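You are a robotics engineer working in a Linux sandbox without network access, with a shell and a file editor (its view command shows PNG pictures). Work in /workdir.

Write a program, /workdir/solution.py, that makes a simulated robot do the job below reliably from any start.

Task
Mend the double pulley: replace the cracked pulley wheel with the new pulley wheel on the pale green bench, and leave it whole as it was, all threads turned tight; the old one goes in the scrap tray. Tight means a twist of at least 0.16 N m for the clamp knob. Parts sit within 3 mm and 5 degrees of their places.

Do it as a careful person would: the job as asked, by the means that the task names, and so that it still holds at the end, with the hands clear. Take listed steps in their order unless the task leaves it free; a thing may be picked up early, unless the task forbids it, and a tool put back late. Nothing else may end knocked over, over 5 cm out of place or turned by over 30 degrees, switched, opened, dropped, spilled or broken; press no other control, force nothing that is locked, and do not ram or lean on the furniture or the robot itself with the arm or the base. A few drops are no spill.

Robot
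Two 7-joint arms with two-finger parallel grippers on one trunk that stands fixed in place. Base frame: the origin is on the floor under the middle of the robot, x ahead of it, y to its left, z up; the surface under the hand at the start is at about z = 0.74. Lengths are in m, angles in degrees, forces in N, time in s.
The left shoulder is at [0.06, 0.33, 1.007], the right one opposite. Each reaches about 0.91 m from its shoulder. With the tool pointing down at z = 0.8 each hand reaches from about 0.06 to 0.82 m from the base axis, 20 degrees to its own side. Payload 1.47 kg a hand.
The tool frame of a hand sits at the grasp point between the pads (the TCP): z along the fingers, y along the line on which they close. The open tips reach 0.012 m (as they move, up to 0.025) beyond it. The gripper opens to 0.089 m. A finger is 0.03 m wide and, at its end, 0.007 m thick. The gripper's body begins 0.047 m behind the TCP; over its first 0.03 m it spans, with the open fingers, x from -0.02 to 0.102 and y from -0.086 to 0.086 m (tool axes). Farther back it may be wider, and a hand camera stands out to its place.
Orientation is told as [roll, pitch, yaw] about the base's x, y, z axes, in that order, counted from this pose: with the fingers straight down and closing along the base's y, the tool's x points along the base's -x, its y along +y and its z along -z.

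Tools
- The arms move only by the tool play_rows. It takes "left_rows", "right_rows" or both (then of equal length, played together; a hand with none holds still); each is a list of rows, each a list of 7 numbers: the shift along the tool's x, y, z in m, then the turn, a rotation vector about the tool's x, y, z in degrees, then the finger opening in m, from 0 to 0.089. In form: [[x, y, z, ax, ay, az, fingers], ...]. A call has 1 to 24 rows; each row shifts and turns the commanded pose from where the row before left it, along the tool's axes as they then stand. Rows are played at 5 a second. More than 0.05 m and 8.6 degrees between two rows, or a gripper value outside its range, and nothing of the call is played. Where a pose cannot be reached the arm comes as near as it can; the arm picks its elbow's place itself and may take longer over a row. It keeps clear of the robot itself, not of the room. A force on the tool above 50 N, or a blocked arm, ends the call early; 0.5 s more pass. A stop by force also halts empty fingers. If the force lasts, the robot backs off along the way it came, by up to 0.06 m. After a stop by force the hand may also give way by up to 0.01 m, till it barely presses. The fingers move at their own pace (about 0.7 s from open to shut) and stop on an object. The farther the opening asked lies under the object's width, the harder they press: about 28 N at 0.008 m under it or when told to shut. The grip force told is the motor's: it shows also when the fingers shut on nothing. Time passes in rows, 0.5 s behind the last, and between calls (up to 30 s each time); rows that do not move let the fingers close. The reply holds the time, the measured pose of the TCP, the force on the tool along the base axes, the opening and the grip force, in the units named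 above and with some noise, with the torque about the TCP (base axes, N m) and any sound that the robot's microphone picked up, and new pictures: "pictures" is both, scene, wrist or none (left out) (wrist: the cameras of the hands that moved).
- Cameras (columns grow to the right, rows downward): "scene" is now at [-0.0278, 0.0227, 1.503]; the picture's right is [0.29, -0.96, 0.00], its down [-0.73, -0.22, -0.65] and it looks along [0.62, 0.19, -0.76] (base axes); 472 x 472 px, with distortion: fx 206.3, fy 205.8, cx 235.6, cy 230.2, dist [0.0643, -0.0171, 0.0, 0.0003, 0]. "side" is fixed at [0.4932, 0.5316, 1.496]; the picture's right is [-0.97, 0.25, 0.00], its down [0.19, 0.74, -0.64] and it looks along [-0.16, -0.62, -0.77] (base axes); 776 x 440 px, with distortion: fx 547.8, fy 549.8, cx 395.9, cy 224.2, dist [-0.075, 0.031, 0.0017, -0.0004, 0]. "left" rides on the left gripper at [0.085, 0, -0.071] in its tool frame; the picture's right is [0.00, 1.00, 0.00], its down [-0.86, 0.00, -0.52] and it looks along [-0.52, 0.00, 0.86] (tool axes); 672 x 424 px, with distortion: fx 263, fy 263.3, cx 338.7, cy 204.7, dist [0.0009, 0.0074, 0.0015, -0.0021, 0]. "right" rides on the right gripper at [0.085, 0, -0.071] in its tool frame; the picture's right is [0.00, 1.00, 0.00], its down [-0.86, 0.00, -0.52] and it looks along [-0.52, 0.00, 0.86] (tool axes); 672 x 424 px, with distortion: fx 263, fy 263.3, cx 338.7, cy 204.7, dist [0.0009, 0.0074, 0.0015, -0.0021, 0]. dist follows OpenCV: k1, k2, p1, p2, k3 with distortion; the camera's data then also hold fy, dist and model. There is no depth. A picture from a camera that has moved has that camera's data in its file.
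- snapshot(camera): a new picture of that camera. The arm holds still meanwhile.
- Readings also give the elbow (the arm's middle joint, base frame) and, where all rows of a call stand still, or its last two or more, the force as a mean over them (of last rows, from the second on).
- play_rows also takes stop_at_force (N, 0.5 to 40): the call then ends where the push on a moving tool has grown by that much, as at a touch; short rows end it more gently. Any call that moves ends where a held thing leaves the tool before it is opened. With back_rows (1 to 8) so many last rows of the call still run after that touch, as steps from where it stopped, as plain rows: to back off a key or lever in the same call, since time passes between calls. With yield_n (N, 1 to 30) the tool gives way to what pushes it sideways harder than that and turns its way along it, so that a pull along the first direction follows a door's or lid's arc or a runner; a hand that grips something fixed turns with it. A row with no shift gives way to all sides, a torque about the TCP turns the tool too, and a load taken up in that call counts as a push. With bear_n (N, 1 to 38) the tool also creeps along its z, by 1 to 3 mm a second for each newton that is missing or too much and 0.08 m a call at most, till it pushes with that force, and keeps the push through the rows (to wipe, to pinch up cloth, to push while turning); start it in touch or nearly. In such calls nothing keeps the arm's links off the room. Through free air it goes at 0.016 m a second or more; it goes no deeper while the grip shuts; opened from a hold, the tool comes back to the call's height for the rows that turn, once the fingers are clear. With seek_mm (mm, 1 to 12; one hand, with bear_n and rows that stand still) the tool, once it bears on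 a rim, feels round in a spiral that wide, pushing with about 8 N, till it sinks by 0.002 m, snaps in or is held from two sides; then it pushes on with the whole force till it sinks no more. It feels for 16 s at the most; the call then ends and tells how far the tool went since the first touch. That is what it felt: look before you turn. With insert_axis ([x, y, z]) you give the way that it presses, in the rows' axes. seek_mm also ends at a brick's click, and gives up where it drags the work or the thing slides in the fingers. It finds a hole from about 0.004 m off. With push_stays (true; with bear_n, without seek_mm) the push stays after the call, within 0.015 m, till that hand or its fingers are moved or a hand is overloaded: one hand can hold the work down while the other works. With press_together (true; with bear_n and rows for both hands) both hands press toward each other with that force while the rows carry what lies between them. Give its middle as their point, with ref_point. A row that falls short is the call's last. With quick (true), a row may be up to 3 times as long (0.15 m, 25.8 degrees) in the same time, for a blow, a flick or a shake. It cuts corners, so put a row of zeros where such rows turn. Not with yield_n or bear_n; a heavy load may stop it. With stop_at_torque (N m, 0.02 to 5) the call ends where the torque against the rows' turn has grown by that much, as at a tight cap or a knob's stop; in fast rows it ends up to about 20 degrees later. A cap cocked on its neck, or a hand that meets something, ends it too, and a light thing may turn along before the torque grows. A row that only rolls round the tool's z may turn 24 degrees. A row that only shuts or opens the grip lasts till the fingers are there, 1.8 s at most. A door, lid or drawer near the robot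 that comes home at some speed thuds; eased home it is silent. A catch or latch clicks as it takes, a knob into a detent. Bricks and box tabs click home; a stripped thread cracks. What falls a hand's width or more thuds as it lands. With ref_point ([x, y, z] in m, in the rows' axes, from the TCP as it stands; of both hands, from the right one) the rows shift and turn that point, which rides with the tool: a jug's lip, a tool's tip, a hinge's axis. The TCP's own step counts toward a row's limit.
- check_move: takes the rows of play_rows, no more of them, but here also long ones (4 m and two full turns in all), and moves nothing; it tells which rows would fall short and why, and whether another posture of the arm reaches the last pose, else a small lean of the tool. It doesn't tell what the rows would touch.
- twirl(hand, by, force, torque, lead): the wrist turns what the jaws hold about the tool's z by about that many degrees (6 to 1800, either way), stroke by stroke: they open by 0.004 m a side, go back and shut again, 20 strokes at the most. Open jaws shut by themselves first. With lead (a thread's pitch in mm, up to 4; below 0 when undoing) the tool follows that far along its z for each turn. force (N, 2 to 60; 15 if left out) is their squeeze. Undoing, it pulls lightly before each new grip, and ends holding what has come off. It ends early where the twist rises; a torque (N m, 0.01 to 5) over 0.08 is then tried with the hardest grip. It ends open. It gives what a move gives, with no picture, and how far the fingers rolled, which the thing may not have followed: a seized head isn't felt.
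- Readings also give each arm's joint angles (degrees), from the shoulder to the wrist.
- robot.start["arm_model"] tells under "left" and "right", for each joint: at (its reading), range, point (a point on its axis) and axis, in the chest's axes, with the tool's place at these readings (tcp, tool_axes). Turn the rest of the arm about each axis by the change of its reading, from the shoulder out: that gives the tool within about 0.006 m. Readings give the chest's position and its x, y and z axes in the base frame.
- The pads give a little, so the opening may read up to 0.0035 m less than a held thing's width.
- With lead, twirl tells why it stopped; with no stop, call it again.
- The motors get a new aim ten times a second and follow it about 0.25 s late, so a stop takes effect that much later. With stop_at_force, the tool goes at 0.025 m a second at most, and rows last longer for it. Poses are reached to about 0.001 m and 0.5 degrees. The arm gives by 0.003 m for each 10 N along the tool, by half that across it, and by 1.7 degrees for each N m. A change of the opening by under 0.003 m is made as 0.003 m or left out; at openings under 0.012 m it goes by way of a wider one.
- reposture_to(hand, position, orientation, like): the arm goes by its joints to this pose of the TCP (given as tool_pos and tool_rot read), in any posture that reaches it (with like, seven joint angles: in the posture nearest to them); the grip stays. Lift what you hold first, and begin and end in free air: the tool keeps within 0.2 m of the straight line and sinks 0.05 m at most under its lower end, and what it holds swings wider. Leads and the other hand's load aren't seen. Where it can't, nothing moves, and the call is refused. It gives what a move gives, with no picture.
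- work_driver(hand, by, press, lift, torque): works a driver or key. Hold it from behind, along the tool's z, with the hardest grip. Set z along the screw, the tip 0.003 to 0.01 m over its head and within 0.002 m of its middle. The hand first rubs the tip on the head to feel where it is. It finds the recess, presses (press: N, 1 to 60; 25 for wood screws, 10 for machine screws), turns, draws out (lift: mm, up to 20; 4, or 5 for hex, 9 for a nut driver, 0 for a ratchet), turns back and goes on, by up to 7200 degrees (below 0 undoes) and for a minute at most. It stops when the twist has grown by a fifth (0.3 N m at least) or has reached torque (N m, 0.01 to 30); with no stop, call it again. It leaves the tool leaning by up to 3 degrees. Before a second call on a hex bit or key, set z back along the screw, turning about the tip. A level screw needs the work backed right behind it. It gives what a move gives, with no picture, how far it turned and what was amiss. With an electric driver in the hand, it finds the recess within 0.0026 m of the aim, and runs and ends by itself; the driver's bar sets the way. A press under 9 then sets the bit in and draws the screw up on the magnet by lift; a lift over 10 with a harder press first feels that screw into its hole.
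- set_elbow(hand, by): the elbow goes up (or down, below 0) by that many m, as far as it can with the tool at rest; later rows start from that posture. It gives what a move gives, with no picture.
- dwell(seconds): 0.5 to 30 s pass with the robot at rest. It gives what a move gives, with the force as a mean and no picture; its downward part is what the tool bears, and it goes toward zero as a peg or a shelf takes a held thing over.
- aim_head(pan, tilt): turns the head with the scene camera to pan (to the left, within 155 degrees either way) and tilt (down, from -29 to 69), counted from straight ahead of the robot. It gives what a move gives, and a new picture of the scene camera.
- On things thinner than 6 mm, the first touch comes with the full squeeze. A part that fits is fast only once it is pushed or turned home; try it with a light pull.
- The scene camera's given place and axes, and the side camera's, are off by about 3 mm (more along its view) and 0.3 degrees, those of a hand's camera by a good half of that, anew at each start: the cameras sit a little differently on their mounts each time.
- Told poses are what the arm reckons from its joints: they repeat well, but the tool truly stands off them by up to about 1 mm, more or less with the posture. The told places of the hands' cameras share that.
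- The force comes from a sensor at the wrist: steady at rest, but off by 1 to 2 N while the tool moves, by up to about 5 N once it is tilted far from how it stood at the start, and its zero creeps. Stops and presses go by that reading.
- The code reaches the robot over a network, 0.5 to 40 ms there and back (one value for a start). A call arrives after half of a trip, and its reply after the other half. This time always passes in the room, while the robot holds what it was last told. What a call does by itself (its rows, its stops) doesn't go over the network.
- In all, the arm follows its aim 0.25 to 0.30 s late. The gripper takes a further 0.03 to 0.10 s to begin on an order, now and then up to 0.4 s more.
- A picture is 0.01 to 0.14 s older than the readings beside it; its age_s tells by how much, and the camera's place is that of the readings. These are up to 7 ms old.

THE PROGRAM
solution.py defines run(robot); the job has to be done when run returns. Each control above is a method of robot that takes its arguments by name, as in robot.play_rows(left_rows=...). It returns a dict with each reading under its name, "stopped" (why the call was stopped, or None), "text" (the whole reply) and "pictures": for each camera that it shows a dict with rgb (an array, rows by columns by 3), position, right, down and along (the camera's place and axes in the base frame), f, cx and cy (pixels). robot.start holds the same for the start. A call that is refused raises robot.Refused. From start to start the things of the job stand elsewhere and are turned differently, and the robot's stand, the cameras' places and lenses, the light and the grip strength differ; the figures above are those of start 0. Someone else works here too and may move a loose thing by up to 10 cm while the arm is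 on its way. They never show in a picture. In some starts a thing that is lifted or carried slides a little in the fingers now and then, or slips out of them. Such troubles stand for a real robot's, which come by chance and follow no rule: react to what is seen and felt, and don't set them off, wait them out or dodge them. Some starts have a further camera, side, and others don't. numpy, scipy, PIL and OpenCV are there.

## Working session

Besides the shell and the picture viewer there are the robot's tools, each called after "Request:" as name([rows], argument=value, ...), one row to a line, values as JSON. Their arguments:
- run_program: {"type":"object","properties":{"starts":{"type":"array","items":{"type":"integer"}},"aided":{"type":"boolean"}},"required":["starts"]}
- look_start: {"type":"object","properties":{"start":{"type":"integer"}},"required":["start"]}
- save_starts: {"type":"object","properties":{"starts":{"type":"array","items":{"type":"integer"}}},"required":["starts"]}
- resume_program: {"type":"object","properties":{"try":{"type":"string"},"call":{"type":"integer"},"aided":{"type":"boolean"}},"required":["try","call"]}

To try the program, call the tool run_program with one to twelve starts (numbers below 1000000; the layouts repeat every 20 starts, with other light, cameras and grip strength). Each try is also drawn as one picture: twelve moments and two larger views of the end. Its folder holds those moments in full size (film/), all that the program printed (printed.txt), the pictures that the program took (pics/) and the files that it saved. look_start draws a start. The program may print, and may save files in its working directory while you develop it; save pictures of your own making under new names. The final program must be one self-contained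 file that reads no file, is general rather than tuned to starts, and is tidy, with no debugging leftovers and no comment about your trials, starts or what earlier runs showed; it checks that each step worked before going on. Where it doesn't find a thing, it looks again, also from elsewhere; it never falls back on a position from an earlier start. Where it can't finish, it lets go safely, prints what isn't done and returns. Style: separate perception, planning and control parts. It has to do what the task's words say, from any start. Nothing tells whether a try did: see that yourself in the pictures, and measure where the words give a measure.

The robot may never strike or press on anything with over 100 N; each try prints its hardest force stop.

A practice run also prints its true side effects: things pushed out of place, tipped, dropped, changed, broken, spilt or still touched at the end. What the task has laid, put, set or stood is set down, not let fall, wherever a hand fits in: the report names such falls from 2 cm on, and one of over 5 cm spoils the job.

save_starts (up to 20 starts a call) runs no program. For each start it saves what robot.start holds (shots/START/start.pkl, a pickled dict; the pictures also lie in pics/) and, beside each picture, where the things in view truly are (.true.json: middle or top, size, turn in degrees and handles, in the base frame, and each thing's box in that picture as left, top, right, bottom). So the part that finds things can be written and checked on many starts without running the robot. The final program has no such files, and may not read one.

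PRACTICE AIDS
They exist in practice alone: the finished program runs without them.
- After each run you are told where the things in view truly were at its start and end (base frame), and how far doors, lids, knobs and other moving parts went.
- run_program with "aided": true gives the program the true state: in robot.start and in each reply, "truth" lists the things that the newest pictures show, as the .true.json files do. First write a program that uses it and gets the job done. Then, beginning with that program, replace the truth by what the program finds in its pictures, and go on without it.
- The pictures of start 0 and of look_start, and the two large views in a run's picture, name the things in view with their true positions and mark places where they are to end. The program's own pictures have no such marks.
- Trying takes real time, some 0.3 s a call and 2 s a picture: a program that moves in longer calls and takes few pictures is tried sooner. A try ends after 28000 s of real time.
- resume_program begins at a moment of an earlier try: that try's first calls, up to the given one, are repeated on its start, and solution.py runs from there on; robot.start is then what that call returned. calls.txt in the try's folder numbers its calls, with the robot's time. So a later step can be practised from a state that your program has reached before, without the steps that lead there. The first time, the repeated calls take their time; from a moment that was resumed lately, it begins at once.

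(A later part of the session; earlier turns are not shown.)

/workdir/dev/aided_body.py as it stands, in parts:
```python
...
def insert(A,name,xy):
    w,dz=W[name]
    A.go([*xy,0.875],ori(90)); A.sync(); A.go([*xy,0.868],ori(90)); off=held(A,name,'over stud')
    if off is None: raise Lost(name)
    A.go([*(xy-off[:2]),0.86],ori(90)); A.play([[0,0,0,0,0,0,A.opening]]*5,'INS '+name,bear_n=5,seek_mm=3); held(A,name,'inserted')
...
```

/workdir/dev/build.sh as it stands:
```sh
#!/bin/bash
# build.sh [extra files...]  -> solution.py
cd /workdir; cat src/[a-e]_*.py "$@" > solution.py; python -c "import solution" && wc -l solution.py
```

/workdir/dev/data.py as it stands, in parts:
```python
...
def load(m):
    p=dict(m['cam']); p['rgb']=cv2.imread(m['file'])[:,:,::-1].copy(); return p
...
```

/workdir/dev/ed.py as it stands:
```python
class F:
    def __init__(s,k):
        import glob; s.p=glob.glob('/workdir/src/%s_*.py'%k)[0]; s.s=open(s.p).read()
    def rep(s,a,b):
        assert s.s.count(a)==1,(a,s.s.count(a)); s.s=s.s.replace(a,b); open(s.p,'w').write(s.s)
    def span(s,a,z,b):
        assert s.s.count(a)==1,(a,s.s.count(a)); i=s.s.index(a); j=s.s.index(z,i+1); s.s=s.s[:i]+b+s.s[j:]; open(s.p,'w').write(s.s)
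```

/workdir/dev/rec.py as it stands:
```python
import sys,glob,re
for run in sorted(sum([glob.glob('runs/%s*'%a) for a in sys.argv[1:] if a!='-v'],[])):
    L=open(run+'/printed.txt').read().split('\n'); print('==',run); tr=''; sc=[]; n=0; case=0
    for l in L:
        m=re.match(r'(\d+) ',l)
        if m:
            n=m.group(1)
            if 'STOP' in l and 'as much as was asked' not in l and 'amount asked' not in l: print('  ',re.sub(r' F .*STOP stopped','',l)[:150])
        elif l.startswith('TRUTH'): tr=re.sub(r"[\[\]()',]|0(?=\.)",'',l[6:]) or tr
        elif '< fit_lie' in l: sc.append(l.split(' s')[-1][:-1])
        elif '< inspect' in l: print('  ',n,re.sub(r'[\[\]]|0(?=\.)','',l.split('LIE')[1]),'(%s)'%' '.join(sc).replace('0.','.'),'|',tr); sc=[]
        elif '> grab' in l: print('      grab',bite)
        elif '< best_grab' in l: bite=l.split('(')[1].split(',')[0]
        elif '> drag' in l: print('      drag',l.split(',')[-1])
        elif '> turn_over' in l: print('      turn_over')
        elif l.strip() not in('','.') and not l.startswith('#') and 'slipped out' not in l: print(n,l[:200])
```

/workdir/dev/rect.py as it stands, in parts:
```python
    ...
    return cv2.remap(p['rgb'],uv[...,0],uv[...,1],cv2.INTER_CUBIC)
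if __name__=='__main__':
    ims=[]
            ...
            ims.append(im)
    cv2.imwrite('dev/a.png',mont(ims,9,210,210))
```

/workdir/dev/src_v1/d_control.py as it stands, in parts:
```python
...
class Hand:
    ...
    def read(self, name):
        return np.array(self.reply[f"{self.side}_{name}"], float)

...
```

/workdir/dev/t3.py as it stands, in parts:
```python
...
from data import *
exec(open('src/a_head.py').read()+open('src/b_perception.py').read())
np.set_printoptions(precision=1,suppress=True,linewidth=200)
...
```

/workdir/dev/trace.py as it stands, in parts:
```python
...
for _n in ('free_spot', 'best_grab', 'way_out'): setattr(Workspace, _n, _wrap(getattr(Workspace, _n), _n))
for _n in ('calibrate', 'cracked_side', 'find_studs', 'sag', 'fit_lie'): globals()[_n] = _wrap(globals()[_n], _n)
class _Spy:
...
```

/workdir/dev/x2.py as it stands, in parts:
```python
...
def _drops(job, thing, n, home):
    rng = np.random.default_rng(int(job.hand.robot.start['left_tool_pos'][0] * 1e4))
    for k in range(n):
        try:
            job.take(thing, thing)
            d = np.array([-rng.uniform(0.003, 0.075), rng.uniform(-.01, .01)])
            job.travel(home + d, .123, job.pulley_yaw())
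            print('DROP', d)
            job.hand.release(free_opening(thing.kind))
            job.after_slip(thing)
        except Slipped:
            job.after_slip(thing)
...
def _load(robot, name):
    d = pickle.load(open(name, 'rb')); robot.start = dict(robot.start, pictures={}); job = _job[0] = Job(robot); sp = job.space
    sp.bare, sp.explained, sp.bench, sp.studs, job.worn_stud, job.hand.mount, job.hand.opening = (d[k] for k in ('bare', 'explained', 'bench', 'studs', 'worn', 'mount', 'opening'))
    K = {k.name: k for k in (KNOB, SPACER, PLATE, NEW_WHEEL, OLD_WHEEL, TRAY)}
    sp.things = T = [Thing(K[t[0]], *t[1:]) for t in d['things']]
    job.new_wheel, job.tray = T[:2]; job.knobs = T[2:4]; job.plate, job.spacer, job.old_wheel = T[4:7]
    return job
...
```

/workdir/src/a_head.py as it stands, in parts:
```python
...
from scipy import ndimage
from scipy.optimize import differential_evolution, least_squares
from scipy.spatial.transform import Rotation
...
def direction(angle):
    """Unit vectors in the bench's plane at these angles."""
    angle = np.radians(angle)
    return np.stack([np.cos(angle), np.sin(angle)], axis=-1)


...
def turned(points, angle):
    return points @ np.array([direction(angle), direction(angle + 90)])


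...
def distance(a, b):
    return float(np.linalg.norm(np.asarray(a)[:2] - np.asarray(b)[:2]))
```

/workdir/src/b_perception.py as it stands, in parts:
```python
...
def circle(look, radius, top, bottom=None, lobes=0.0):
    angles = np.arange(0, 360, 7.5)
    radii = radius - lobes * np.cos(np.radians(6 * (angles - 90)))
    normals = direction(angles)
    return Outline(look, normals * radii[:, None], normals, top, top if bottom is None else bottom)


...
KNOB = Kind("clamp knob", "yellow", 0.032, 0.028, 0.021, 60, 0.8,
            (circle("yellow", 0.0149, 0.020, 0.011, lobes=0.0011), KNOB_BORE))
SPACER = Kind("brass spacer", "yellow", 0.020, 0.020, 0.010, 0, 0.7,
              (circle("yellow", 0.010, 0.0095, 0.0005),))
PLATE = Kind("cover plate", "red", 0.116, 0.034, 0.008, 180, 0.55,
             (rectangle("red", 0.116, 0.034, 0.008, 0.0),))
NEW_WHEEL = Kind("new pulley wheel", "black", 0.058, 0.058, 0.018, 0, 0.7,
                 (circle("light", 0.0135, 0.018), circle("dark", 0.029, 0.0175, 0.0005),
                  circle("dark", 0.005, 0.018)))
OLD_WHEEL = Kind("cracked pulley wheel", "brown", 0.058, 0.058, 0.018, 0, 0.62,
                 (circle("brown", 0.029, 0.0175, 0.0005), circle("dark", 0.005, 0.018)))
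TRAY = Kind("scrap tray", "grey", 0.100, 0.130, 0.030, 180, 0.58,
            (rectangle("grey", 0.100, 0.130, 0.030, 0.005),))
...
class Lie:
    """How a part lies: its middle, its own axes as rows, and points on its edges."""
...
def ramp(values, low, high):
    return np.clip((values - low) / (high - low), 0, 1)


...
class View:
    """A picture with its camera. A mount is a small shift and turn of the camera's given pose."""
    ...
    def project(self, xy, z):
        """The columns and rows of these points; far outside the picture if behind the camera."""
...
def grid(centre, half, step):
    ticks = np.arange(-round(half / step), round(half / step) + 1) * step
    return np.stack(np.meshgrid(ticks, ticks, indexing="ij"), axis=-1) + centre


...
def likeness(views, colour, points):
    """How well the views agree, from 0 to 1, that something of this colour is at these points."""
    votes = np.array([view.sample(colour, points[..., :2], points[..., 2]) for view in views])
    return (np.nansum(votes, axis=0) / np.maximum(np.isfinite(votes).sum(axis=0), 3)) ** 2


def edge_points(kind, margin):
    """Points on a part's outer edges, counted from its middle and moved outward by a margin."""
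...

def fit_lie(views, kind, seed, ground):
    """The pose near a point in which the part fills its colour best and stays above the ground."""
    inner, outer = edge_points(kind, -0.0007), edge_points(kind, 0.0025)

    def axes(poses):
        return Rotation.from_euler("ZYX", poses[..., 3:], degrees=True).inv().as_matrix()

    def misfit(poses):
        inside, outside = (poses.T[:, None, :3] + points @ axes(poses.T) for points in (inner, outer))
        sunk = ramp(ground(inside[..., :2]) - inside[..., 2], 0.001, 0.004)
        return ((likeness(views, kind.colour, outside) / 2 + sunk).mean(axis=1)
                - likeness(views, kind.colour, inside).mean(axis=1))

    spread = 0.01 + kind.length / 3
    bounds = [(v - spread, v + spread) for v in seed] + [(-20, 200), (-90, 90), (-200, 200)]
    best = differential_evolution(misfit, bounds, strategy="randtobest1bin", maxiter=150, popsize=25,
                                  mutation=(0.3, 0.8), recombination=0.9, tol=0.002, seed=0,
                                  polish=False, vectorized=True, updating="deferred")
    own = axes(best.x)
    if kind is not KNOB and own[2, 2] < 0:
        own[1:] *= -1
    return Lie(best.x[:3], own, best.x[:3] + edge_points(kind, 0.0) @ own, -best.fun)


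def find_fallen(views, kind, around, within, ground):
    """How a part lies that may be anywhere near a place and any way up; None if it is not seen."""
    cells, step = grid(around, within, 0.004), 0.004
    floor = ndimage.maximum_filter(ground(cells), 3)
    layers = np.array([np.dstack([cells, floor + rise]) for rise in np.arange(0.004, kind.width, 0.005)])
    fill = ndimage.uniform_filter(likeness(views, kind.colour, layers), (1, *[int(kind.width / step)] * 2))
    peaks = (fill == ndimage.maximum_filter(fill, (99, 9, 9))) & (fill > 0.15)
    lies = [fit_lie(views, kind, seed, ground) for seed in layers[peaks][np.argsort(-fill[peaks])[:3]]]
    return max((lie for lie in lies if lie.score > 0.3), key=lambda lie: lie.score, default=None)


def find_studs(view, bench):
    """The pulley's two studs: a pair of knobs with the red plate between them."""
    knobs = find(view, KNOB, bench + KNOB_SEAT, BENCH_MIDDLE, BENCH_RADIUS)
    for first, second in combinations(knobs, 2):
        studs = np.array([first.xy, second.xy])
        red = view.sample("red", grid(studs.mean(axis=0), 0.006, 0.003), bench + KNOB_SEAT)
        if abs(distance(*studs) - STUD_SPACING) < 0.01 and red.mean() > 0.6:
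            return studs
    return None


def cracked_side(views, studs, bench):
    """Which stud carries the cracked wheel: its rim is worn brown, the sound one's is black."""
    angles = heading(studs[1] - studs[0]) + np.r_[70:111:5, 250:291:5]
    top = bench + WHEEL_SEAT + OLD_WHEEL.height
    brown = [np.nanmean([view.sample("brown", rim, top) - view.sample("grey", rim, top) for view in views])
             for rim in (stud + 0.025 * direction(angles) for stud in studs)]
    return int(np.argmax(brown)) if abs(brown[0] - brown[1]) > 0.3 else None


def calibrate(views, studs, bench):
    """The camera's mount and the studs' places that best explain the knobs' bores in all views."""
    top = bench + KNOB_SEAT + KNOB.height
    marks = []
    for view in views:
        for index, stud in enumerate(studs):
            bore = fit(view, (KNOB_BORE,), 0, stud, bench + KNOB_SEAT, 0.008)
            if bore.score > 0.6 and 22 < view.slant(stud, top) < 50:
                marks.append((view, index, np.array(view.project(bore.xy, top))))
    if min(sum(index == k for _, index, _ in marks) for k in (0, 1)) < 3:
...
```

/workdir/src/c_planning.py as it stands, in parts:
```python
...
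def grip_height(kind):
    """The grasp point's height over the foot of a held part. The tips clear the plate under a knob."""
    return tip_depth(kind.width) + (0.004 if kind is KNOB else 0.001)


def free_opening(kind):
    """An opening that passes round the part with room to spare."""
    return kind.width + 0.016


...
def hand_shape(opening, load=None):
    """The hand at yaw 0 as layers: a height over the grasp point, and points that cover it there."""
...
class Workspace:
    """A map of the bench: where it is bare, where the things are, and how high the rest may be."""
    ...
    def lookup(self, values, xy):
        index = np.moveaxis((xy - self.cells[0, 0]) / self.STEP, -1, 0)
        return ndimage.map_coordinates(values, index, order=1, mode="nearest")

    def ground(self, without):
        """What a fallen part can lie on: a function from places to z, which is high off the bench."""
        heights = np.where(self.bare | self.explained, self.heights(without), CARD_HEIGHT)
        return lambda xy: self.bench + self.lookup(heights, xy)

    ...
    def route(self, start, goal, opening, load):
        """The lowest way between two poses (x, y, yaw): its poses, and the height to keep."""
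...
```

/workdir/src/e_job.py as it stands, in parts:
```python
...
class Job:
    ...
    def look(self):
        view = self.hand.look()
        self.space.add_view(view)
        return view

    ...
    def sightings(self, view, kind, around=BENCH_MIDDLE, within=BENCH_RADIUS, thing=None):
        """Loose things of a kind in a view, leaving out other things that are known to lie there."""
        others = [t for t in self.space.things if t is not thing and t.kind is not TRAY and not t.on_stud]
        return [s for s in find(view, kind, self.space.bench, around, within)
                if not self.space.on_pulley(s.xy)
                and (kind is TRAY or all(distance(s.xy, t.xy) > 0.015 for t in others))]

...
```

```bash
cd /workdir && python - <<'E'
import sys; sys.path.insert(0,'dev')
from ed import F
F('a').rep("differential_evolution, ","")
b=F('b')
b.span("def fit_lie(","def find_studs(",'''def find_fallen(views, kind, around, within, ground):
    """How a part lies that may be any way up near a place; None if it is not seen.

    Many guessed poses are improved by ever smaller random steps, and the worse ones are dropped.
    A good pose fills the part's colour in all views and stays above the ground.
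    """
    inner, outer = edge_points(kind, -0.0007), edge_points(kind, 0.0025)
    random = np.random.default_rng(0)

    def rate(centres, axes):
        inside, outside = centres[:, None] + inner @ axes, centres[:, None] + outer @ axes
        sunk = ramp(ground(inside[..., :2]) - inside[..., 2], 0.0, 0.004)
        return (likeness(views, kind.colour, inside) - likeness(views, kind.colour, outside) / 2 - sunk).mean(axis=1)

    def jolted(axes, spread):
        return axes @ Rotation.from_rotvec(spread * random.normal(size=(len(axes), 3))).as_matrix()

    cells = grid(around, within, 0.004).reshape(-1, 2)
    spots = np.concatenate([np.c_[cells, ground(cells) + rise] for rise in np.arange(0.004, 0.04, 0.005)])
    spots = spots[likeness(views, kind.colour, spots) > 0.4]
    if not len(spots):
        return None
    count = 1536
    centres = random.choice(spots, count)
    axes = Rotation.from_euler("z", random.uniform(0, 360, (count, 1)), degrees=True).as_matrix()
    axes[::2] = jolted(axes[::2], 3.0)
    scores = rate(centres, axes)
    for stage in range(9):
        kept = np.argsort(-scores)[:count >> stage]
        centres, axes, scores = centres[kept], axes[kept], scores[kept]
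        for _ in range(4):
            step, parents = 0.007 * 0.68 ** stage, np.arange(count) % len(kept)
            shifted = centres[parents] + step * random.normal(size=(count, 3))
            swung = jolted(axes[parents], 3 * step / np.sqrt(kind.length * kind.width))
            rates = rate(shifted, swung).reshape(-1, len(kept))
            best = rates.argmax(axis=0) * len(kept) + np.arange(len(kept))
            gain = rates.max(axis=0) > scores
            centres[gain], axes[gain], scores[gain] = shifted[best[gain]], swung[best[gain]], rates.max(axis=0)[gain]
    best = scores.argmax()
    lie = Lie(centres[best], axes[best], centres[best] + edge_points(kind, 0.0) @ axes[best], scores[best])
    if kind is not KNOB and lie.tilt > 90:
        lie.axes[1:] *= -1
    return lie if lie.score > 0.3 else None


''')
s=open('dev/trace.py').read().replace("'fit_lie'","'find_fallen'"); open('dev/trace.py','w').write(s)
s=open('dev/rec.py').read().replace("< fit_lie","< find_fallen"); open('dev/rec.py','w').write(s)
E
cat > dev/t4.py <<'E'
import sys,time,glob,pickle
exec(open('src/a_head.py').read()+open('src/b_perception.py').read()+open('src/c_planning.py').read())
np.set_printoptions(precision=1,suppress=True,linewidth=200)
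K = {k.name: k for k in (KNOB, SPACER, PLATE, NEW_WHEEL, OLD_WHEEL, TRAY)}
W=Workspace(); t0=time.time(); n=0; good=[]
def case(f):
    d=pickle.load(open(f,'rb')); d['views']=[View(p,d['mount']) for p in d['pics']]; d['ground']=lambda xy:W.lookup(d['G'],xy); return d
if __name__=='__main__':
  for f in sorted(sum([glob.glob('runs/%s*/case*.pkl'%a) for a in sys.argv[1:]],[])):
    d=case(f); k=K[d['kind']]; n+=1
    lie=find_fallen(d['views'],k,d['around'],d['within'],d['ground'])
    T=[t for t in d['truth'] if t['name']==k.name.replace('new ','') and 'tilt' in t]
    if not lie: print(f[5:-4],k.name,'None',[(t['centre'],t['tilt']) for t in T]); continue
    t=min(T,key=lambda t:np.linalg.norm(lie.centre-t['centre']),default=None)
    if t is None: print(f[5:-4],k.name,'no truth',lie.centre*1e3,'%.0f %.2f'%(lie.tilt,lie.score)); continue
    tt=t['tilt'] if k is KNOB else min(t['tilt'],180-t['tilt']); e=(lie.centre-t['centre'])*1e3
    if np.linalg.norm(e)>3 or abs(tt-lie.tilt)>9: print(f[5:-4],k.name,e,'tilt %.0f/%.0f s%.2f'%(lie.tilt,tt,lie.score),t['centre'])
    else: good.append('%.0f:%.0f'%(tt,lie.score*100))
  print(n,'good',*good,'s each',(time.time()-t0)/n)
E
python dev/t4.py 018
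```

```text
018_start40/case03 cover plate no truth [256.   30.  743.4] 0 0.58
018_start40/case16 cover plate no truth [356.3  71.2 745.9] 3 0.58
018_start40/case17 cover plate no truth [356.8  71.1 743.3] 0 0.61
018_start40/case18 cover plate no truth [256.   30.8 743.5] 0 0.60
018_start40/case27 cover plate [0.8 2.1 4.2] tilt 7/0 s0.43 [0.34, 0.096, 0.744]
27 good 0:57 0:64 90:47 90:45 0:59 0:54 0:65 0:62 0:59 0:58 0:61 0:63 0:64 0:59 0:50 0:46 0:49 0:49 0:47 0:46 0:48 0:49 s each 2.796342028511895
```

```bash
cd /workdir && cat > dev/t5.py <<'E'
import sys; sys.path.insert(0,'dev')
from t4 import *
rows=[]
for a in sys.argv[1:]:
    r,c=a.split(':'); d=case(glob.glob('runs/%s*/case%02d.pkl'%(r,int(c)))[0]); k=K[d['kind']]
    lie=find_fallen(d['views'],k,d['around'],d['within'],d['ground']); row=[]
    T=[t for t in d['truth'] if t['name']==k.name.replace('new ','') and 'tilt' in t]
    ref=lie.centre if lie else np.append(d['around'],.75)
    for v in d['views'][:4]:
        u,w=map(float,v.project(ref[:2],ref[2])); z=2 if k is PLATE else 3
        M=np.float32([[z,0,150-z*u],[0,z,150-z*w]])
        im=cv2.warpAffine(v.picture['rgb'][:,:,::-1].copy(),M,(300,300)); m=cv2.warpAffine(v.looks[k.colour],M,(300,300))
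        cs,_=cv2.findContours((m>.5).astype(np.uint8),cv2.RETR_LIST,1); cv2.drawContours(im,cs,-1,(255,255,0),1)
        if lie:
            for p in np.array(v.project(lie.edges[:,:2],lie.edges[:,2])).T: cv2.circle(im,tuple(np.int32(M@[*p,1])),1,(255,255,255),-1)
        row.append(im[::-1,::-1])
    rows.append(np.hstack(row))
cv2.imwrite('dev/a.png',np.vstack(rows))
E
python dev/t5.py 018:27 018:4
```

```text
(no output)
```

View /workdir/dev/a.png

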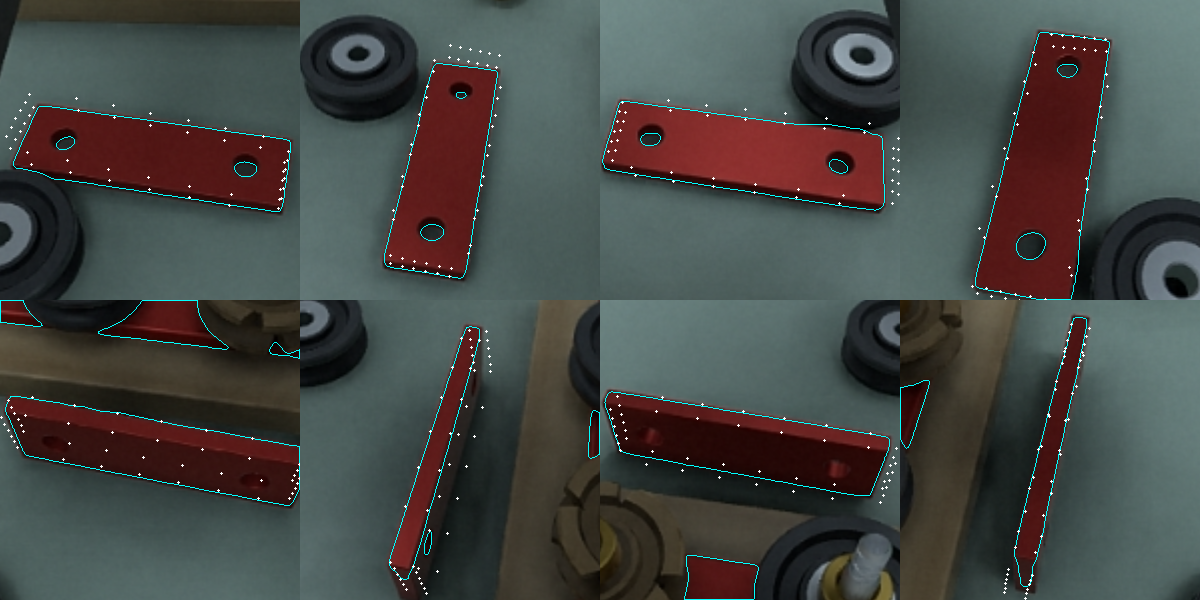

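```bash
cd /workdir && python - <<'E'
import sys; sys.path.insert(0,'dev')
from ed import F
F('b').rep("edge_points(kind, -0.0007), edge_points(kind, 0.0025)","edge_points(kind, -0.001), edge_points(kind, 0.002)")
c=F('c')
c.span("    def best_yaw(self","    def route(",'''    def room(self, reach, thing):
        """The yaws at which a standing part can be gripped, and the room that each leaves the hand."""
        yaws = reach.yaws(thing.xy, thing.yaw if thing.kind.period else 0.0, thing.kind.period)
        heights = self.heights(without=thing)
        room = np.full(len(yaws), 0.015)
        for rise, points in hand_shape(free_opening(thing.kind)):
            free = heights < thing.foot + grip_height(thing.kind) + rise + 0.002
            gaps = (ndimage.distance_transform_edt(free) - ndimage.distance_transform_edt(~free)) * self.STEP
            room = np.minimum(room, [self.lookup(gaps, thing.xy + turned(points, yaw)).min() for yaw in yaws])
        return yaws, room

    def best_yaw(self, reach, thing, wanted):
        yaws, room = self.room(reach, thing)
        return float(yaws[np.argmax(room - 2e-5 * abs(yaws - wanted))])

''')
c.rep("merit = np.minimum(room, 0.05) - 0.04 *","merit = np.minimum(room, 0.045) - 0.08 *")
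c.rep("- 0.015 * in_lane","- 0.02 * in_lane")
e=F('e')
e.span('''        view = self.look()
        for other in''','''    def put_in_tray''','''        self.refresh([self.look()], thing)
        return False

''')
e.rep('''    def inspect(self''','''    def refresh(self, views, but):
        """Note where the other loose things stand now."""
        for other in self.space.things:
            if other is not but and not other.on_stud and not other.foot:
                seen = [s for view in views for s in self.sightings(view, other.kind, other.xy, 0.12, other)]
                for best in sorted(seen, key=lambda s: 2 * distance(s.xy, other.xy) - s.score)[:1]:
                    other.xy, other.yaw = best.xy, best.yaw

    def inspect(self''')
e.rep("views, ground, around = [], self.space.ground(thing), thing.xy","views, around = [], thing.xy")
e.rep('''            lie = (find_fallen''','''            self.refresh(views, thing)
            ground = self.space.ground(thing)
            lie = (find_fallen''')
e.span('''            surround = ''','''            bite, *grab''','''            if lie.tilt < 10 and thing.foot < 0.004:
                thing.foot = 0.0
                if space.room(self.hand.reach, thing)[1].max() > 0.002:
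                    return
            surround = lie.edges[:, None, :2] + 0.01 * direction(np.arange(0, 360, 45))
            free = space.ground(thing)(surround).max() < space.bench + 0.003
''')
e.rep("            if free:\n","            if free and lie.tilt > 45:\n")
E
python dev/t4.py 018; dev/build.sh dev/trace.py dev/x2.py
```

```text
018_start40/case03 cover plate no truth [256.   30.1 743.5] 1 0.75
018_start40/case16 cover plate no truth [356.7  70.6 743.5] 1 0.69
018_start40/case17 cover plate no truth [356.9  70.7 743.8] 0 0.76
018_start40/case18 cover plate no truth [256.2  30.  743.4] 0 0.77
27 good 0:71 0:78 90:55 90:53 0:73 0:66 0:79 0:78 0:76 0:75 0:71 0:78 0:79 0:77 0:62 0:60 0:66 0:63 0:59 0:59 0:64 0:63 0:60 s each 2.847133062503956
1364 solution.py
```

```bash
cd /workdir && sed -i 's/-rng.uniform(0.003, 0.075), rng.uniform(-.01, .01)/-0.002 - 0.05 * rng.uniform() ** 2, rng.uniform(-.004, .004)/' dev/x2.py && dev/build.sh dev/trace.py dev/x2.py
```

```text
1364 solution.py
```

Request:
run_program(starts=[41,42,43,44,45], aided=true)

```text
start 41: the program ran to its end; ended at 626 s after 350 calls; force stops 0; side effects: none; picture: runs/019_start41/film.png
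truly, at the start (base frame, m): cover plate middle [0.57, 0.13, 0.802], turned -90.0 degrees; pulley wheel middle [0.57, 0.17, 0.779], turned -90.0 degrees; pulley wheel middle [0.495, 0.296, 0.749], turned -116.0 degrees; clamp knob middle [0.57, 0.17, 0.817], turned -90.0 degrees; clamp knob middle [0.57, 0.09, 0.817], turned -90.0 degrees; cracked pulley wheel middle [0.57, 0.09, 0.779], turned -90.0 degrees; scrap tray top [0.557, -0.079, 0.744], turned -106.0 degrees; ribbed roller middle [0.452, -0.225, 0.768], turned -90.0 degrees; ribbed roller middle [0.53, -0.225, 0.768], turned -90.0 degrees; scrap tray middle [0.557, -0.079, 0.755], turned -106.0 degrees; knobbly roller middle [0.452, -0.295, 0.768], turned -90.0 degrees; knobbly roller middle [0.53, -0.295, 0.768], turned -90.0 degrees; smooth roller middle [0.608, -0.225, 0.768], turned -90.0 degrees; ribbed roller middle [0.608, -0.295, 0.768], turned -90.0 degrees; ribbed roller middle [0.452, -0.365, 0.768], turned -90.0 degrees; knobbly roller middle [0.53, -0.365, 0.768], turned -90.0 degrees
truly, at the end (base frame, m): cover plate middle [0.438, 0.135, 0.744], turned -118.0 degrees; pulley wheel middle [0.57, 0.17, 0.779], turned -90.0 degrees; brass spacer middle [0.57, 0.17, 0.793], turned -92.0 degrees; pulley wheel middle [0.495, 0.296, 0.749], turned -116.0 degrees; brass spacer middle [0.57, 0.09, 0.793], turned -109.0 degrees; clamp knob middle [0.464, 0.029, 0.75], turned -30.0 degrees; clamp knob middle [0.436, 0.233, 0.75], turned -30.0 degrees; cracked pulley wheel middle [0.57, 0.09, 0.779], turned -90.0 degrees; scrap tray top [0.557, -0.079, 0.744], turned -106.0 degrees; scrap tray middle [0.557, -0.079, 0.755], turned -106.0 degrees; ribbed roller middle [0.452, -0.365, 0.768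], turned -90.0 degrees; keeper rail middle [0.37, -0.53, 0.747], turned -92.0 degrees; knobbly roller middle [0.452, -0.295, 0.768], turned -90.0 degrees; keeper rail middle [0.422, -0.53, 0.747], turned -88.0 degrees; knobbly roller middle [0.53, -0.365, 0.768], turned -90.0 degrees; ribbed roller middle [0.452, -0.225, 0.768], turned -90.0 degrees
                                                                                                                                                                                                                                                                                                                                                                                                                                                                                                                                                                                                                                                                                                                                                                                                                                                                                                                                                                                                                                                                                                                                                                                                                                                                                                                                                                                                                                                                                                                                                                                                                                                                                                                                                                                                                                                                                                                                                                                                                                                                                                                               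                                                                                                                                                                                                                                                                                                                                                                                                                                                                   .

start 42: the program ran to its end; ended at 689 s after 377 calls; force stops 0; side effects: none; picture: runs/019_start42/film.png
truly, at the start (base frame, m): cover plate middle [0.57, 0.08, 0.802], turned -90.0 degrees; pulley wheel middle [0.57, 0.12, 0.779], turned -90.0 degrees; pulley wheel middle [0.727, 0.301, 0.749], turned 54.0 degrees; clamp knob middle [0.57, 0.12, 0.817], turned -90.0 degrees; clamp knob middle [0.57, 0.04, 0.817], turned -90.0 degrees; cracked pulley wheel middle [0.57, 0.04, 0.779], turned -90.0 degrees; scrap tray top [0.515, -0.141, 0.744], turned -68.0 degrees; scrap tray middle [0.515, -0.141, 0.755], turned -68.0 degrees; ribbed roller middle [0.452, -0.275, 0.768], turned -90.0 degrees; ribbed roller middle [0.53, -0.275, 0.768], turned -90.0 degrees; knobbly roller middle [0.452, -0.345, 0.768], turned -90.0 degrees; knobbly roller middle [0.53, -0.345, 0.768], turned -90.0 degrees; smooth roller middle [0.608, -0.275, 0.768], turned -90.0 degrees; ribbed roller middle [0.452, -0.415, 0.768], turned -90.0 degrees; leaflet middle [0.746, 0.016, 0.873], turned -85.0 degrees
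truly, at the end (base frame, m): cover plate middle [0.42, 0.065, 0.744], turned -84.0 degrees; pulley wheel middle [0.57, 0.12, 0.779], turned -90.0 degrees; brass spacer middle [0.57, 0.12, 0.793], turned -91.0 degrees; pulley wheel middle [0.727, 0.301, 0.749], turned 54.0 degrees; brass spacer middle [0.57, 0.04, 0.793], turned -84.0 degrees; clamp knob middle [0.464, -0.023, 0.75], turned -30.0 degrees; clamp knob middle [0.464, 0.183, 0.75], turned -30.0 degrees; cracked pulley wheel middle [0.57, 0.04, 0.779], turned -91.0 degrees; scrap tray top [0.515, -0.141, 0.744], turned -68.0 degrees; scrap tray middle [0.515, -0.141, 0.755], turned -68.0 degrees; ribbed roller middle [0.452, -0.415, 0.768], turned -90.0 degrees; knobbly roller middle [0.452, -0.345, 0.768], turned -90.0 degrees; ribbed roller middle [0.452, -0.275, 0.768], turned -90.0 degrees; leaflet middle [0.746, 0.016, 0.873], turned -85.0 degrees; knobbly roller middle [0.53, -0.415, 0.768], turned -90.0 degrees; keeper rail middle [0.37, -0.58, 0.747], turned -92.0 degrees
                                                                                                                                                                                                                                                                                                                                                                                                                                                                                                                                                                                                                                                                                                                                                                                                                                                                                                                                                                                                                                                                                                                                                                                                                                                                                                                                                                                         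                                                                                                                                                                                                                                                                                                                                                                                                                                                                                                                                                                                                                                                                                                                                                                                                                                                                                                                                                                                                                                                                                                                                                                                                         .

start 43: the program ran to its end; ended at 696 s after 385 calls; force stops 0; side effects: none; picture: runs/019_start43/film.png
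truly, at the start (base frame, m): cover plate middle [0.52, 0.08, 0.802], turned -90.0 degrees; pulley wheel middle [0.52, 0.12, 0.779], turned -90.0 degrees; pulley wheel middle [0.458, 0.269, 0.749], turned -55.0 degrees; clamp knob middle [0.52, 0.12, 0.817], turned -90.0 degrees; clamp knob middle [0.52, 0.04, 0.817], turned -90.0 degrees; cracked pulley wheel middle [0.52, 0.04, 0.779], turned -90.0 degrees; scrap tray top [0.486, -0.154, 0.744], turned -86.0 degrees; scrap tray middle [0.486, -0.154, 0.755], turned -86.0 degrees; ribbed roller middle [0.48, -0.275, 0.768], turned -90.0 degrees; ribbed roller middle [0.402, -0.275, 0.768], turned -90.0 degrees; smooth roller middle [0.558, -0.275, 0.768], turned -90.0 degrees; knobbly roller middle [0.48, -0.345, 0.768], turned -90.0 degrees; knobbly roller middle [0.402, -0.345, 0.768], turned -90.0 degrees; ribbed roller middle [0.558, -0.345, 0.768], turned -90.0 degrees; leaflet middle [0.734, 0.017, 0.873], turned -89.0 degrees; knobbly roller middle [0.48, -0.415, 0.768], turned -90.0 degrees
truly, at the end (base frame, m): 
                                                                                                                                                                                                                                                                                                                                                                                                                                                                                                                                                                                                                                                                                                                                                                                                                                                                                                                                                                                                                                                                                                                                                                                                                                                                                                                                           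                                                                                                                                                                                                                                                                                                                                                                                                                                                                                                                                                                                                                                                                                                                                                                                                                                                                                                                                                                                                                                                                                                                                                                                                                                                       .

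start 44: the program ran to its end; ended at 757 s after 417 calls; force stops 0; side effects: none; picture: runs/019_start44/film.png
truly, at the start (base frame, m): cover plate middle [0.52, 0.13, 0.802], turned -90.0 degrees; pulley wheel middle [0.52, 0.17, 0.779], turned -90.0 degrees; pulley wheel middle [0.425, 0.282, 0.749], turned 126.0 degrees; clamp knob middle [0.52, 0.17, 0.817], turned -90.0 degrees; clamp knob middle [0.52, 0.09, 0.817], turned -90.0 degrees; cracked pulley wheel middle [0.52, 0.09, 0.779], turned -90.0 degrees; scrap tray top [0.456, -0.08, 0.744], turned -99.0 degrees; ribbed roller middle [0.402, -0.225, 0.768], turned -90.0 degrees; scrap tray middle [0.456, -0.08, 0.755], turned -99.0 degrees; ribbed roller middle [0.48, -0.225, 0.768], turned -90.0 degrees; knobbly roller middle [0.402, -0.295, 0.768], turned -90.0 degrees; knobbly roller middle [0.48, -0.295, 0.768], turned -90.0 degrees; smooth roller middle [0.558, -0.225, 0.768], turned -90.0 degrees; ribbed roller middle [0.402, -0.365, 0.768], turned -90.0 degrees; ribbed roller middle [0.558, -0.295, 0.768], turned -90.0 degrees; leaflet middle [0.688, 0.056, 0.873], turned -94.0 degrees
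truly, at the end (base frame, m): cover plate middle [0.384, 0.147, 0.744], turned -79.0 degrees; pulley wheel middle [0.52, 0.17, 0.779], turned -90.0 degrees; brass spacer middle [0.52, 0.17, 0.793], turned -92.0 degrees; pulley wheel middle [0.425, 0.282, 0.749], turned 126.0 degrees; brass spacer middle [0.52, 0.09, 0.793], turned -88.0 degrees; clamp knob middle [0.357, 0.026, 0.75], turned -30.0 degrees; clamp knob middle [0.52, 0.306, 0.75], turned -30.0 degrees; cracked pulley wheel middle [0.52, 0.09, 0.779], turned -91.0 degrees; scrap tray top [0.456, -0.08, 0.744], turned -99.0 degrees; scrap tray middle [0.456, -0.08, 0.755], turned -99.0 degrees; ribbed roller middle [0.402, -0.365, 0.768], turned -90.0 degrees; knobbly roller middle [0.402, -0.295, 0.768], turned -90.0 degrees; keeper rail middle [0.32, -0.53, 0.747], turned -92.0 degrees; knobbly roller middle [0.48, -0.365, 0.768], turned -90.0 degrees; leaflet middle [0.688, 0.056, 0.873], turned -94.0 degrees; keeper rail middle [0.372, -0.53, 0.747], turned -88.0 degrees
                                                                                                                                                                                                                                                                                                                                                                                                                                                                                                                                                                                                                                                                                                                                                                                                                                                                                                                                                                                                                                                                                                                                                                                                                                                                                                                                                                                              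                                                                                                                                                                                                                                                                                                                                                                                                                                                                                                                                                                                                                                                                                                                                                                                                                                                                                                                                                                                                                                                                                                                                                                                                    .

start 45: the program ran to its end; ended at 695 s after 389 calls; force stops 0; side effects: none; picture: runs/019_start45/film.png
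truly, at the start (base frame, m): cover plate middle [0.47, 0.08, 0.802], turned -90.0 degrees; pulley wheel middle [0.47, 0.12, 0.779], turned -90.0 degrees; pulley wheel middle [0.366, -0.01, 0.749], turned 79.0 degrees; clamp knob middle [0.47, 0.12, 0.817], turned -90.0 degrees; clamp knob middle [0.47, 0.04, 0.817], turned -90.0 degrees; cracked pulley wheel middle [0.47, 0.04, 0.779], turned -90.0 degrees; scrap tray top [0.443, -0.13, 0.744], turned -77.0 degrees; door lever middle [0.822, 0.511, 1.021], turned to -0.0 degrees (shut 0.0, open 40.0); light switch rocker middle [0.784, 0.1, 1.143], turned to 7.0 degrees (shut -7.0, open 7.0); ribbed roller middle [0.352, -0.275, 0.768], turned -90.0 degrees; ribbed roller middle [0.43, -0.275, 0.768], turned -90.0 degrees; leaflet middle [0.636, 0.023, 0.873], turned -92.0 degrees; scrap tray middle [0.443, -0.13, 0.755], turned -77.0 degrees; smooth roller middle [0.508, -0.275, 0.768], turned -90.0 degrees; knobbly roller middle [0.352, -0.345, 0.768], turned -90.0 degrees; knobbly roller middle [0.43, -0.345, 0.768], turned -90.0 degrees
truly, at the end (base frame, m): cover plate middle [0.342, 0.079, 0.744], turned -89.0 degrees; pulley wheel middle [0.47, 0.12, 0.779], turned -94.0 degrees; brass spacer middle [0.47, 0.12, 0.793], turned -97.0 degrees; pulley wheel middle [0.365, -0.011, 0.749], turned 79.0 degrees; brass spacer middle [0.47, 0.04, 0.793], turned -100.0 degrees; clamp knob middle [0.47, 0.258, 0.75], turned -30.0 degrees; clamp knob middle [0.37, 0.182, 0.75], turned -30.0 degrees; cracked pulley wheel middle [0.47, 0.04, 0.779], turned -90.0 degrees; scrap tray top [0.443, -0.13, 0.744], turned -77.0 degrees; scrap tray middle [0.443, -0.13, 0.755], turned -77.0 degrees; leaflet middle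 [0.636, 0.023, 0.873], turned -92.0 degrees; ribbed roller middle [0.352, -0.415, 0.768], turned -90.0 degrees; knobbly roller middle [0.352, -0.345, 0.768], turned -90.0 degrees; knobbly roller middle [0.43, -0.415, 0.768], turned -90.0 degrees; knobbly roller middle [0.43, -0.345, 0.768], turned -90.0 degrees; ribbed roller middle [0.352, -0.275, 0.768], turned -90.0 degrees
truly, parts that move: door lever turns from 0 (shut) to 40 (open) degrees: -0 at the start, -0 to -0 on the way, -0 at the end; light switch rocker turns from -7 (shut) to 7 (open) degrees: 7 at the start, 7 to 7 on the way, 7 at the end
                                                                                                                                                                                                                                                                                                                                                                                                                                                                                                                                                                                                                                                                                                                                                                                                                                                                                                                                                                                                                                                                                                                                                                                                                                                                                                                                                                                                                                                                                                                                                                                                                                                                                                                                                                                                                                                   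                                                                                                                                                                                                                                                                                                                                                                                                                                                                                                                                                                                                                                                                                                                                               .
```

```bash
cd /workdir; python dev/rec.py 019 | cut -c1-130 | sed 's/cover pla //; s/ (\.[0-9 .]*)//'
```

```text
== runs/019_start41
171 SAVED state.pkl at call 171
182 DROP [-0.0266 -0.0037]
   202  .4706 .1127 .7425 y-101 tilt0 to-8 s.74 | .471 .112 .744 -101.0 180
215 DROP [-0.0024 -0.0039]
   235  .4226 .144  .7425 y143 tilt1 to44 s.72 | .423 .143 .744 -37.0 180
247 DROP [-0.0093  0.0018]
   268  .3588 .1314 .7426 y123 tilt1 to-136 s.76 | .359 .131 .744 -56.0 0
   278 play t_rows=3 _force=25 t 488.1 [0.3583, 0.131, 0.7788] [0.1, 0.0, 123.8] in row 3 (left hand): the held thing left the too
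   289  .3576 .1304 .7426 y-56 tilt0 to-93 s.75 | .358 .13 .744 -56.0 0
303 DROP [-0.0021  0.0003]
   317  .5695 .1307 .8001 y91 tilt1 to-24 s.76 | .57 .131 .802 -9.0 0
328 DROP [-0.0021 -0.0014]
   350  .4379 .1351 .7423 y62 tilt0 to-51 s.70 | .438 .135 .744 -118.0 0
350 ALL DONE
350 cpu 82.428351759
== runs/019_start42
175 SAVED state.pkl at call 175
187 DROP [-0.0088 -0.0037]
   211  .4253 .0924 .7427 y60 tilt0 to-173 s.62 | .426 .092 .744 -119.0 180
224 DROP [-0.0081  0.0036]
   245  .3567 .1196 .7428 y40 tilt0 to-119 s.66 | .357 .12 .744 -139.0 0
259 DROP [-0.0279  0.0011]
   282  .4786 .0874 .7426 y-109 tilt0 to13 s.68 | .479 .087 .744 -108.0 180
293 DROP [-0.0085  0.0001]
   313  .3827 .0762 .7426 y88 tilt0 to68 s.72 | .383 .076 .744 -92.0 0
324 DROP [-0.0407 -0.0016]
   345  .4398 .0646 .7427 y20 tilt0 to100 s.70 | .383 .076 .744 -92.0 0
356 DROP [-0.0105  0.0036]
   377  .4204 .0649 .7427 y96 tilt0 to-30 s.73 | .42 .065 .744 -84.0 0
377 ALL DONE
377 cpu 105.069635669
== runs/019_start43
172 SAVED state.pkl at call 172
183 DROP [-0.0188 -0.0005]
   204  .4299 .0866 .7436 y90 tilt0 to-139 s.70 | .43 .088 .744 -9.0 0
215 DROP [-0.037   0.0005]
   234  .4149 .1078 .7434 y69 tilt0 to173 s.64 | .415 .109 .744 -111.0 0
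247 DROP [-0.0167 -0.0011]
   267  .3964 .0851 .7435 y-98 tilt0 to101 s.68 | .396 .086 .744 -98.0 0
278 DROP [-0.0111  0.0017]
   302  .4183 .0888 .7434 y92 tilt0 to-2 s.68 | .418 .09 .744 -88.0 180
314 DROP [-0.02   -0.0025]
   339  .3813 .1029 .7434 y55 tilt0 to169 s.62 | .381 .104 .744 -124.0 180
353 DROP [-0.0021 -0.0028]
   366  .4923 .0913 .7932 y46 tilt22 to-177 s.72 | .492 .093 .794 -134.0 161
      grab 0.0124
   385  .3779 .0558 .7434 y-91 tilt0 to14 s.69 | .492 .093 .794 -134.0 161
385 ALL DONE
385 cpu 103.061466912
== runs/019_start44
177 SAVED state.pkl at call 177
190 DROP [-0.0055 -0.0025]
   216  .3793 .1166 .7431 y109 tilt0 to31 s.76 | .38 .117 .744 -71.0 0
230 DROP [-0.0096  0.0034]
   256  .342  .1363 .743  y-123 tilt0 to138 s.65 | .342 .137 .744 -122.0 0
269 DROP [-0.0179 -0.0013]
   291  .4457 .1406 .743  y85 tilt0 to146 s.75 | .446 .141 .744 -95.0 180
      drag [-0.039   0.0225]) 
   305  .4077 .1618 .7431 y-95 tilt0 to12 s.69 | .408 .162 .744 -95.0 180
317 DROP [-0.0252 -0.0004]
   341  .3589 .1199 .743  y114 tilt0 to47 s.74 | .408 .162 .744 -95.0 180
354 DROP [-0.009   0.0028]
   377  .3479 .1035 .743  y75 tilt0 to-2 s.70 | .348 .104 .744 -105.0 0
391 DROP [-0.0074 -0.0002]
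   417  .3841 .1471 .7432 y-79 tilt0 to-80 s.72 | .384 .147 .744 -79.0 0
417 ALL DONE
417 cpu 112.71802929
== runs/019_start45
179 SAVED state.pkl at call 179
190 DROP [-0.0255  0.0009]
   215  .3845 .0785 .7426 y84 tilt1 to1 s.71 | .385 .078 .744 -95.0 180
226 DROP [-0.0027  0.0026]
   251  .3453 .078  .7423 y-43 tilt0 to16 s.58 | .345 .077 .744 -42.0 180
264 DROP [-0.0159  0.0037]
   289  .3516 .0836 .7425 y-100 tilt0 to-77 s.64 | .352 .083 .744 -99.0 180
302 DROP [-0.024 -0.002]
   327  .36   .096  .7423 y-91 tilt0 to-9 s.65 | .36 .094 .744 -9.0 0
341 DROP [-0.0021  0.0005]
   355  .4699 .0804 .7996 y-91 tilt1 to-33 s.79 | .47 .079 .802 -9.0 0
365 DROP [-0.0114  0.0033]
   389  .3414 .0796 .7426 y91 tilt0 to-39 s.68 | .342 .079 .744 -89.0 0
389 ALL DONE
389 cpu 105.960718202
```

```bash
cd /workdir && cp runs/019_start41/state.pkl dev/state41.pkl
cat > dev/x3.py <<'E'

_SHOW = ['clamp']
def _run(robot):
    job = _load(robot, '/workdir/dev/state41.pkl')
    _drops(job, job.knobs[0], 4, job.space.studs[0] - [0.04, 0])
    print('ALL DONE')
E
dev/build.sh dev/trace.py dev/x2.py dev/x3.py
```

```text
1370 solution.py
```

Request:
resume_program(try="019_start41", call=171, aided=true)

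```text
start 41: the program ran to its end; ended at 1109 s after 329 calls; force stops 0; side effects: pulley knob is still touched; picture: runs/020_start41/film.png
truly, at the start (base frame, m): cover plate middle [0.57, 0.13, 0.802], turned -90.0 degrees; pulley wheel middle [0.57, 0.17, 0.779], turned -90.0 degrees; pulley wheel middle [0.495, 0.296, 0.749], turned -116.0 degrees; clamp knob middle [0.57, 0.17, 0.817], turned -90.0 degrees; clamp knob middle [0.57, 0.09, 0.817], turned -90.0 degrees; cracked pulley wheel middle [0.57, 0.09, 0.779], turned -90.0 degrees; scrap tray top [0.557, -0.079, 0.744], turned -106.0 degrees; ribbed roller middle [0.452, -0.225, 0.768], turned -90.0 degrees; ribbed roller middle [0.53, -0.225, 0.768], turned -90.0 degrees; scrap tray middle [0.557, -0.079, 0.755], turned -106.0 degrees; knobbly roller middle [0.452, -0.295, 0.768], turned -90.0 degrees; knobbly roller middle [0.53, -0.295, 0.768], turned -90.0 degrees; smooth roller middle [0.608, -0.225, 0.768], turned -90.0 degrees; ribbed roller middle [0.608, -0.295, 0.768], turned -90.0 degrees; ribbed roller middle [0.452, -0.365, 0.768], turned -90.0 degrees; knobbly roller middle [0.53, -0.365, 0.768], turned -90.0 degrees
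truly, at the end (base frame, m): cover plate middle [0.57, 0.13, 0.802], turned -90.0 degrees; pulley wheel middle [0.57, 0.17, 0.779], turned -90.0 degrees; pulley wheel middle [0.495, 0.296, 0.749], turned -116.0 degrees; clamp knob middle [0.068, -0.083, 0.152], turned -3.0 degrees; clamp knob middle [0.511, 0.122, 0.75], turned 149.0 degrees; cracked pulley wheel middle [0.57, 0.09, 0.779], turned -90.0 degrees; scrap tray top [0.557, -0.079, 0.744], turned -106.0 degrees; scrap tray middle [0.557, -0.079, 0.755], turned -106.0 degrees; leaflet middle [0.788, 0.149, 0.873], turned -90.0 degrees; ribbed roller middle [0.452, -0.365, 0.768], turned -90.0 degrees; keeper rail middle [0.37, -0.53, 0.747], turned -92.0 degrees; knobbly roller middle [0.452, -0.295, 0.768], turned -90.0 degrees; keeper rail middle [0.422, -0.53, 0.747], turned -88.0 degrees; knobbly roller middle [0.53, -0.365, 0.768], turned -90.0 degrees; ribbed roller middle [0.452, -0.225, 0.768], turned -90.0 degrees; knobbly roller middle [0.53, -0.295, 0.768], turned -90.0 degrees
                                                                                                                                                                                                                                                                                                                                                                                                                                                                                                                                                                                                                                                                                                                                                                                                                                                                                                                                                                                                                                                                                                                                                                                                                                                                                                                                                                                 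                                                                                                                                                                                                                                                                                                                                                                                                                                                                                                                                                                                                                                                                                                                                                                                                                                                                                                                                                                                                                                                                                                                                                                                                                 .
```

```bash
cd /workdir && python dev/rec.py 020 | cut -c1-150 | sed 's/clamp kno //g; s/ (\.[0-9 .]*)//'
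```

```text
== runs/020_start41
13 DROP [-0.043  -0.0013]
   28  .4857 .0907 .7483 y-145 tilt1 to150 s.78 | .486 .09 .75 -24.0 0
42 DROP [-0.0151  0.0039]
   66  .4343 .2329 .7574 y148 tilt158 to26 s.57 | .436 .233 .75 -3.0 0
      grab 0.0150
   86  .4558 .029  .7574 y-58 tilt175 to-19 s.77 | .457 .029 .75 -56.0 0
      drag [-0.0425  0.0148]) 
   102  .4153 .0422 .7484 y4 tilt1 to24 s.78 | .416 .042 .75 -56.0 0
116 DROP [-0.0222  0.0014]
   129  .5072 .0928 .749  y153 tilt0 to72 s.76 | .508 .093 .75 -27.0 0
      drag [0.    0.045]) 
   145  .5079 .136  .7489 y-27 tilt2 to-21 s.75 | .509 .136 .75 -27.0 0
      drag [0.    0.045]) 
   161  .5091 .1771 .7491 y92 tilt8 to20 s.75 | .511 .177 .75 -27.0 0
      drag [-0.0225  0.039 ]) 
   176  .489  .215  .7489 y152 tilt6 to-157 s.77 | .489 .215 .75 -27.0 0
190 DROP [-0.0247 -0.0038]
   215  .3545 .0883 .7502 y92 tilt179 to-172 s.80 | .355 .088 .75 153.0 180
      drag [0.0446 0.0059]) 
   229  .3944 .0924 .7499 y-148 tilt176 to98 s.79 | .355 .088 .75 153.0 180
      drag [ 0.0065 -0.0445]) 
   244  .4013 .0535 .7498 y33 tilt178 to139 s.80 | .402 .053 .75 154.0 180
      drag [ 0.0339 -0.0295]) 
   261  .4312 .0266 .75   y-26 tilt179 to148 s.80 | .432 .026 .75 155.0 180
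      drag [ 0.038  -0.0241]) 
   278  .4656 .0042 .7502 y33 tilt178 to-171 s.80 | .432 .026 .75 155.0 180
      drag [0.0445 0.0068]) 
   293  .5069 .0089 .7507 y36 tilt177 to-77 s.75 | .432 .026 .75 155.0 180
      drag [0.    0.045]) 
   308  .508  .0494 .7507 y-87 tilt174 to-22 s.74 | .432 .026 .75 155.0 180
      drag [0.    0.045]) 
   323  .5092 .0863 .7507 y-89 tilt177 to-109 s.72 | .432 .026 .75 155.0 180
      drag [0.    0.045]) 
329 Traceback (most recent call last):
329   File "solution.py", line 1322, in run
329     try: _run(_Spy(robot))
329          ~~~~^^^^^^^^^^^^^
329   File "solution.py", line 1369, in _run
329     _drops(job, job.knobs[0], 4, job.space.studs[0] - [0.04, 0])
329     ~~~~~~^^^^^^^^^^^^^^^^^^^^^^^^^^^^^^^^^^^^^^^^^^^^^^^^^^^^^^
329   File "solution.py", line 1343, in _drops
329     job.after_slip(thing)
329     ~~~~~~~~~~~~~~^^^^^^^
329   File "solution.py", line 1294, in g
329     try: r = f(*a, **k)
329              ~^^^^^^^^^
329   File "solution.py", line 1025, in after_slip
329     self.recover(thing)
329     ~~~~~~~~~~~~^^^^^^^
329   File "solution.py", line 1294, in g
329     try: r = f(*a, **k)
329              ~^^^^^^^^^
329   File "solution.py", line 1054, in recover
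329     raise Failure(f"the fallen {kind.name} could not be stood on the bench")
329 <run_path>.Failure: the fallen clamp knob could not be stood on the bench
329 cpu 186.617255709
```

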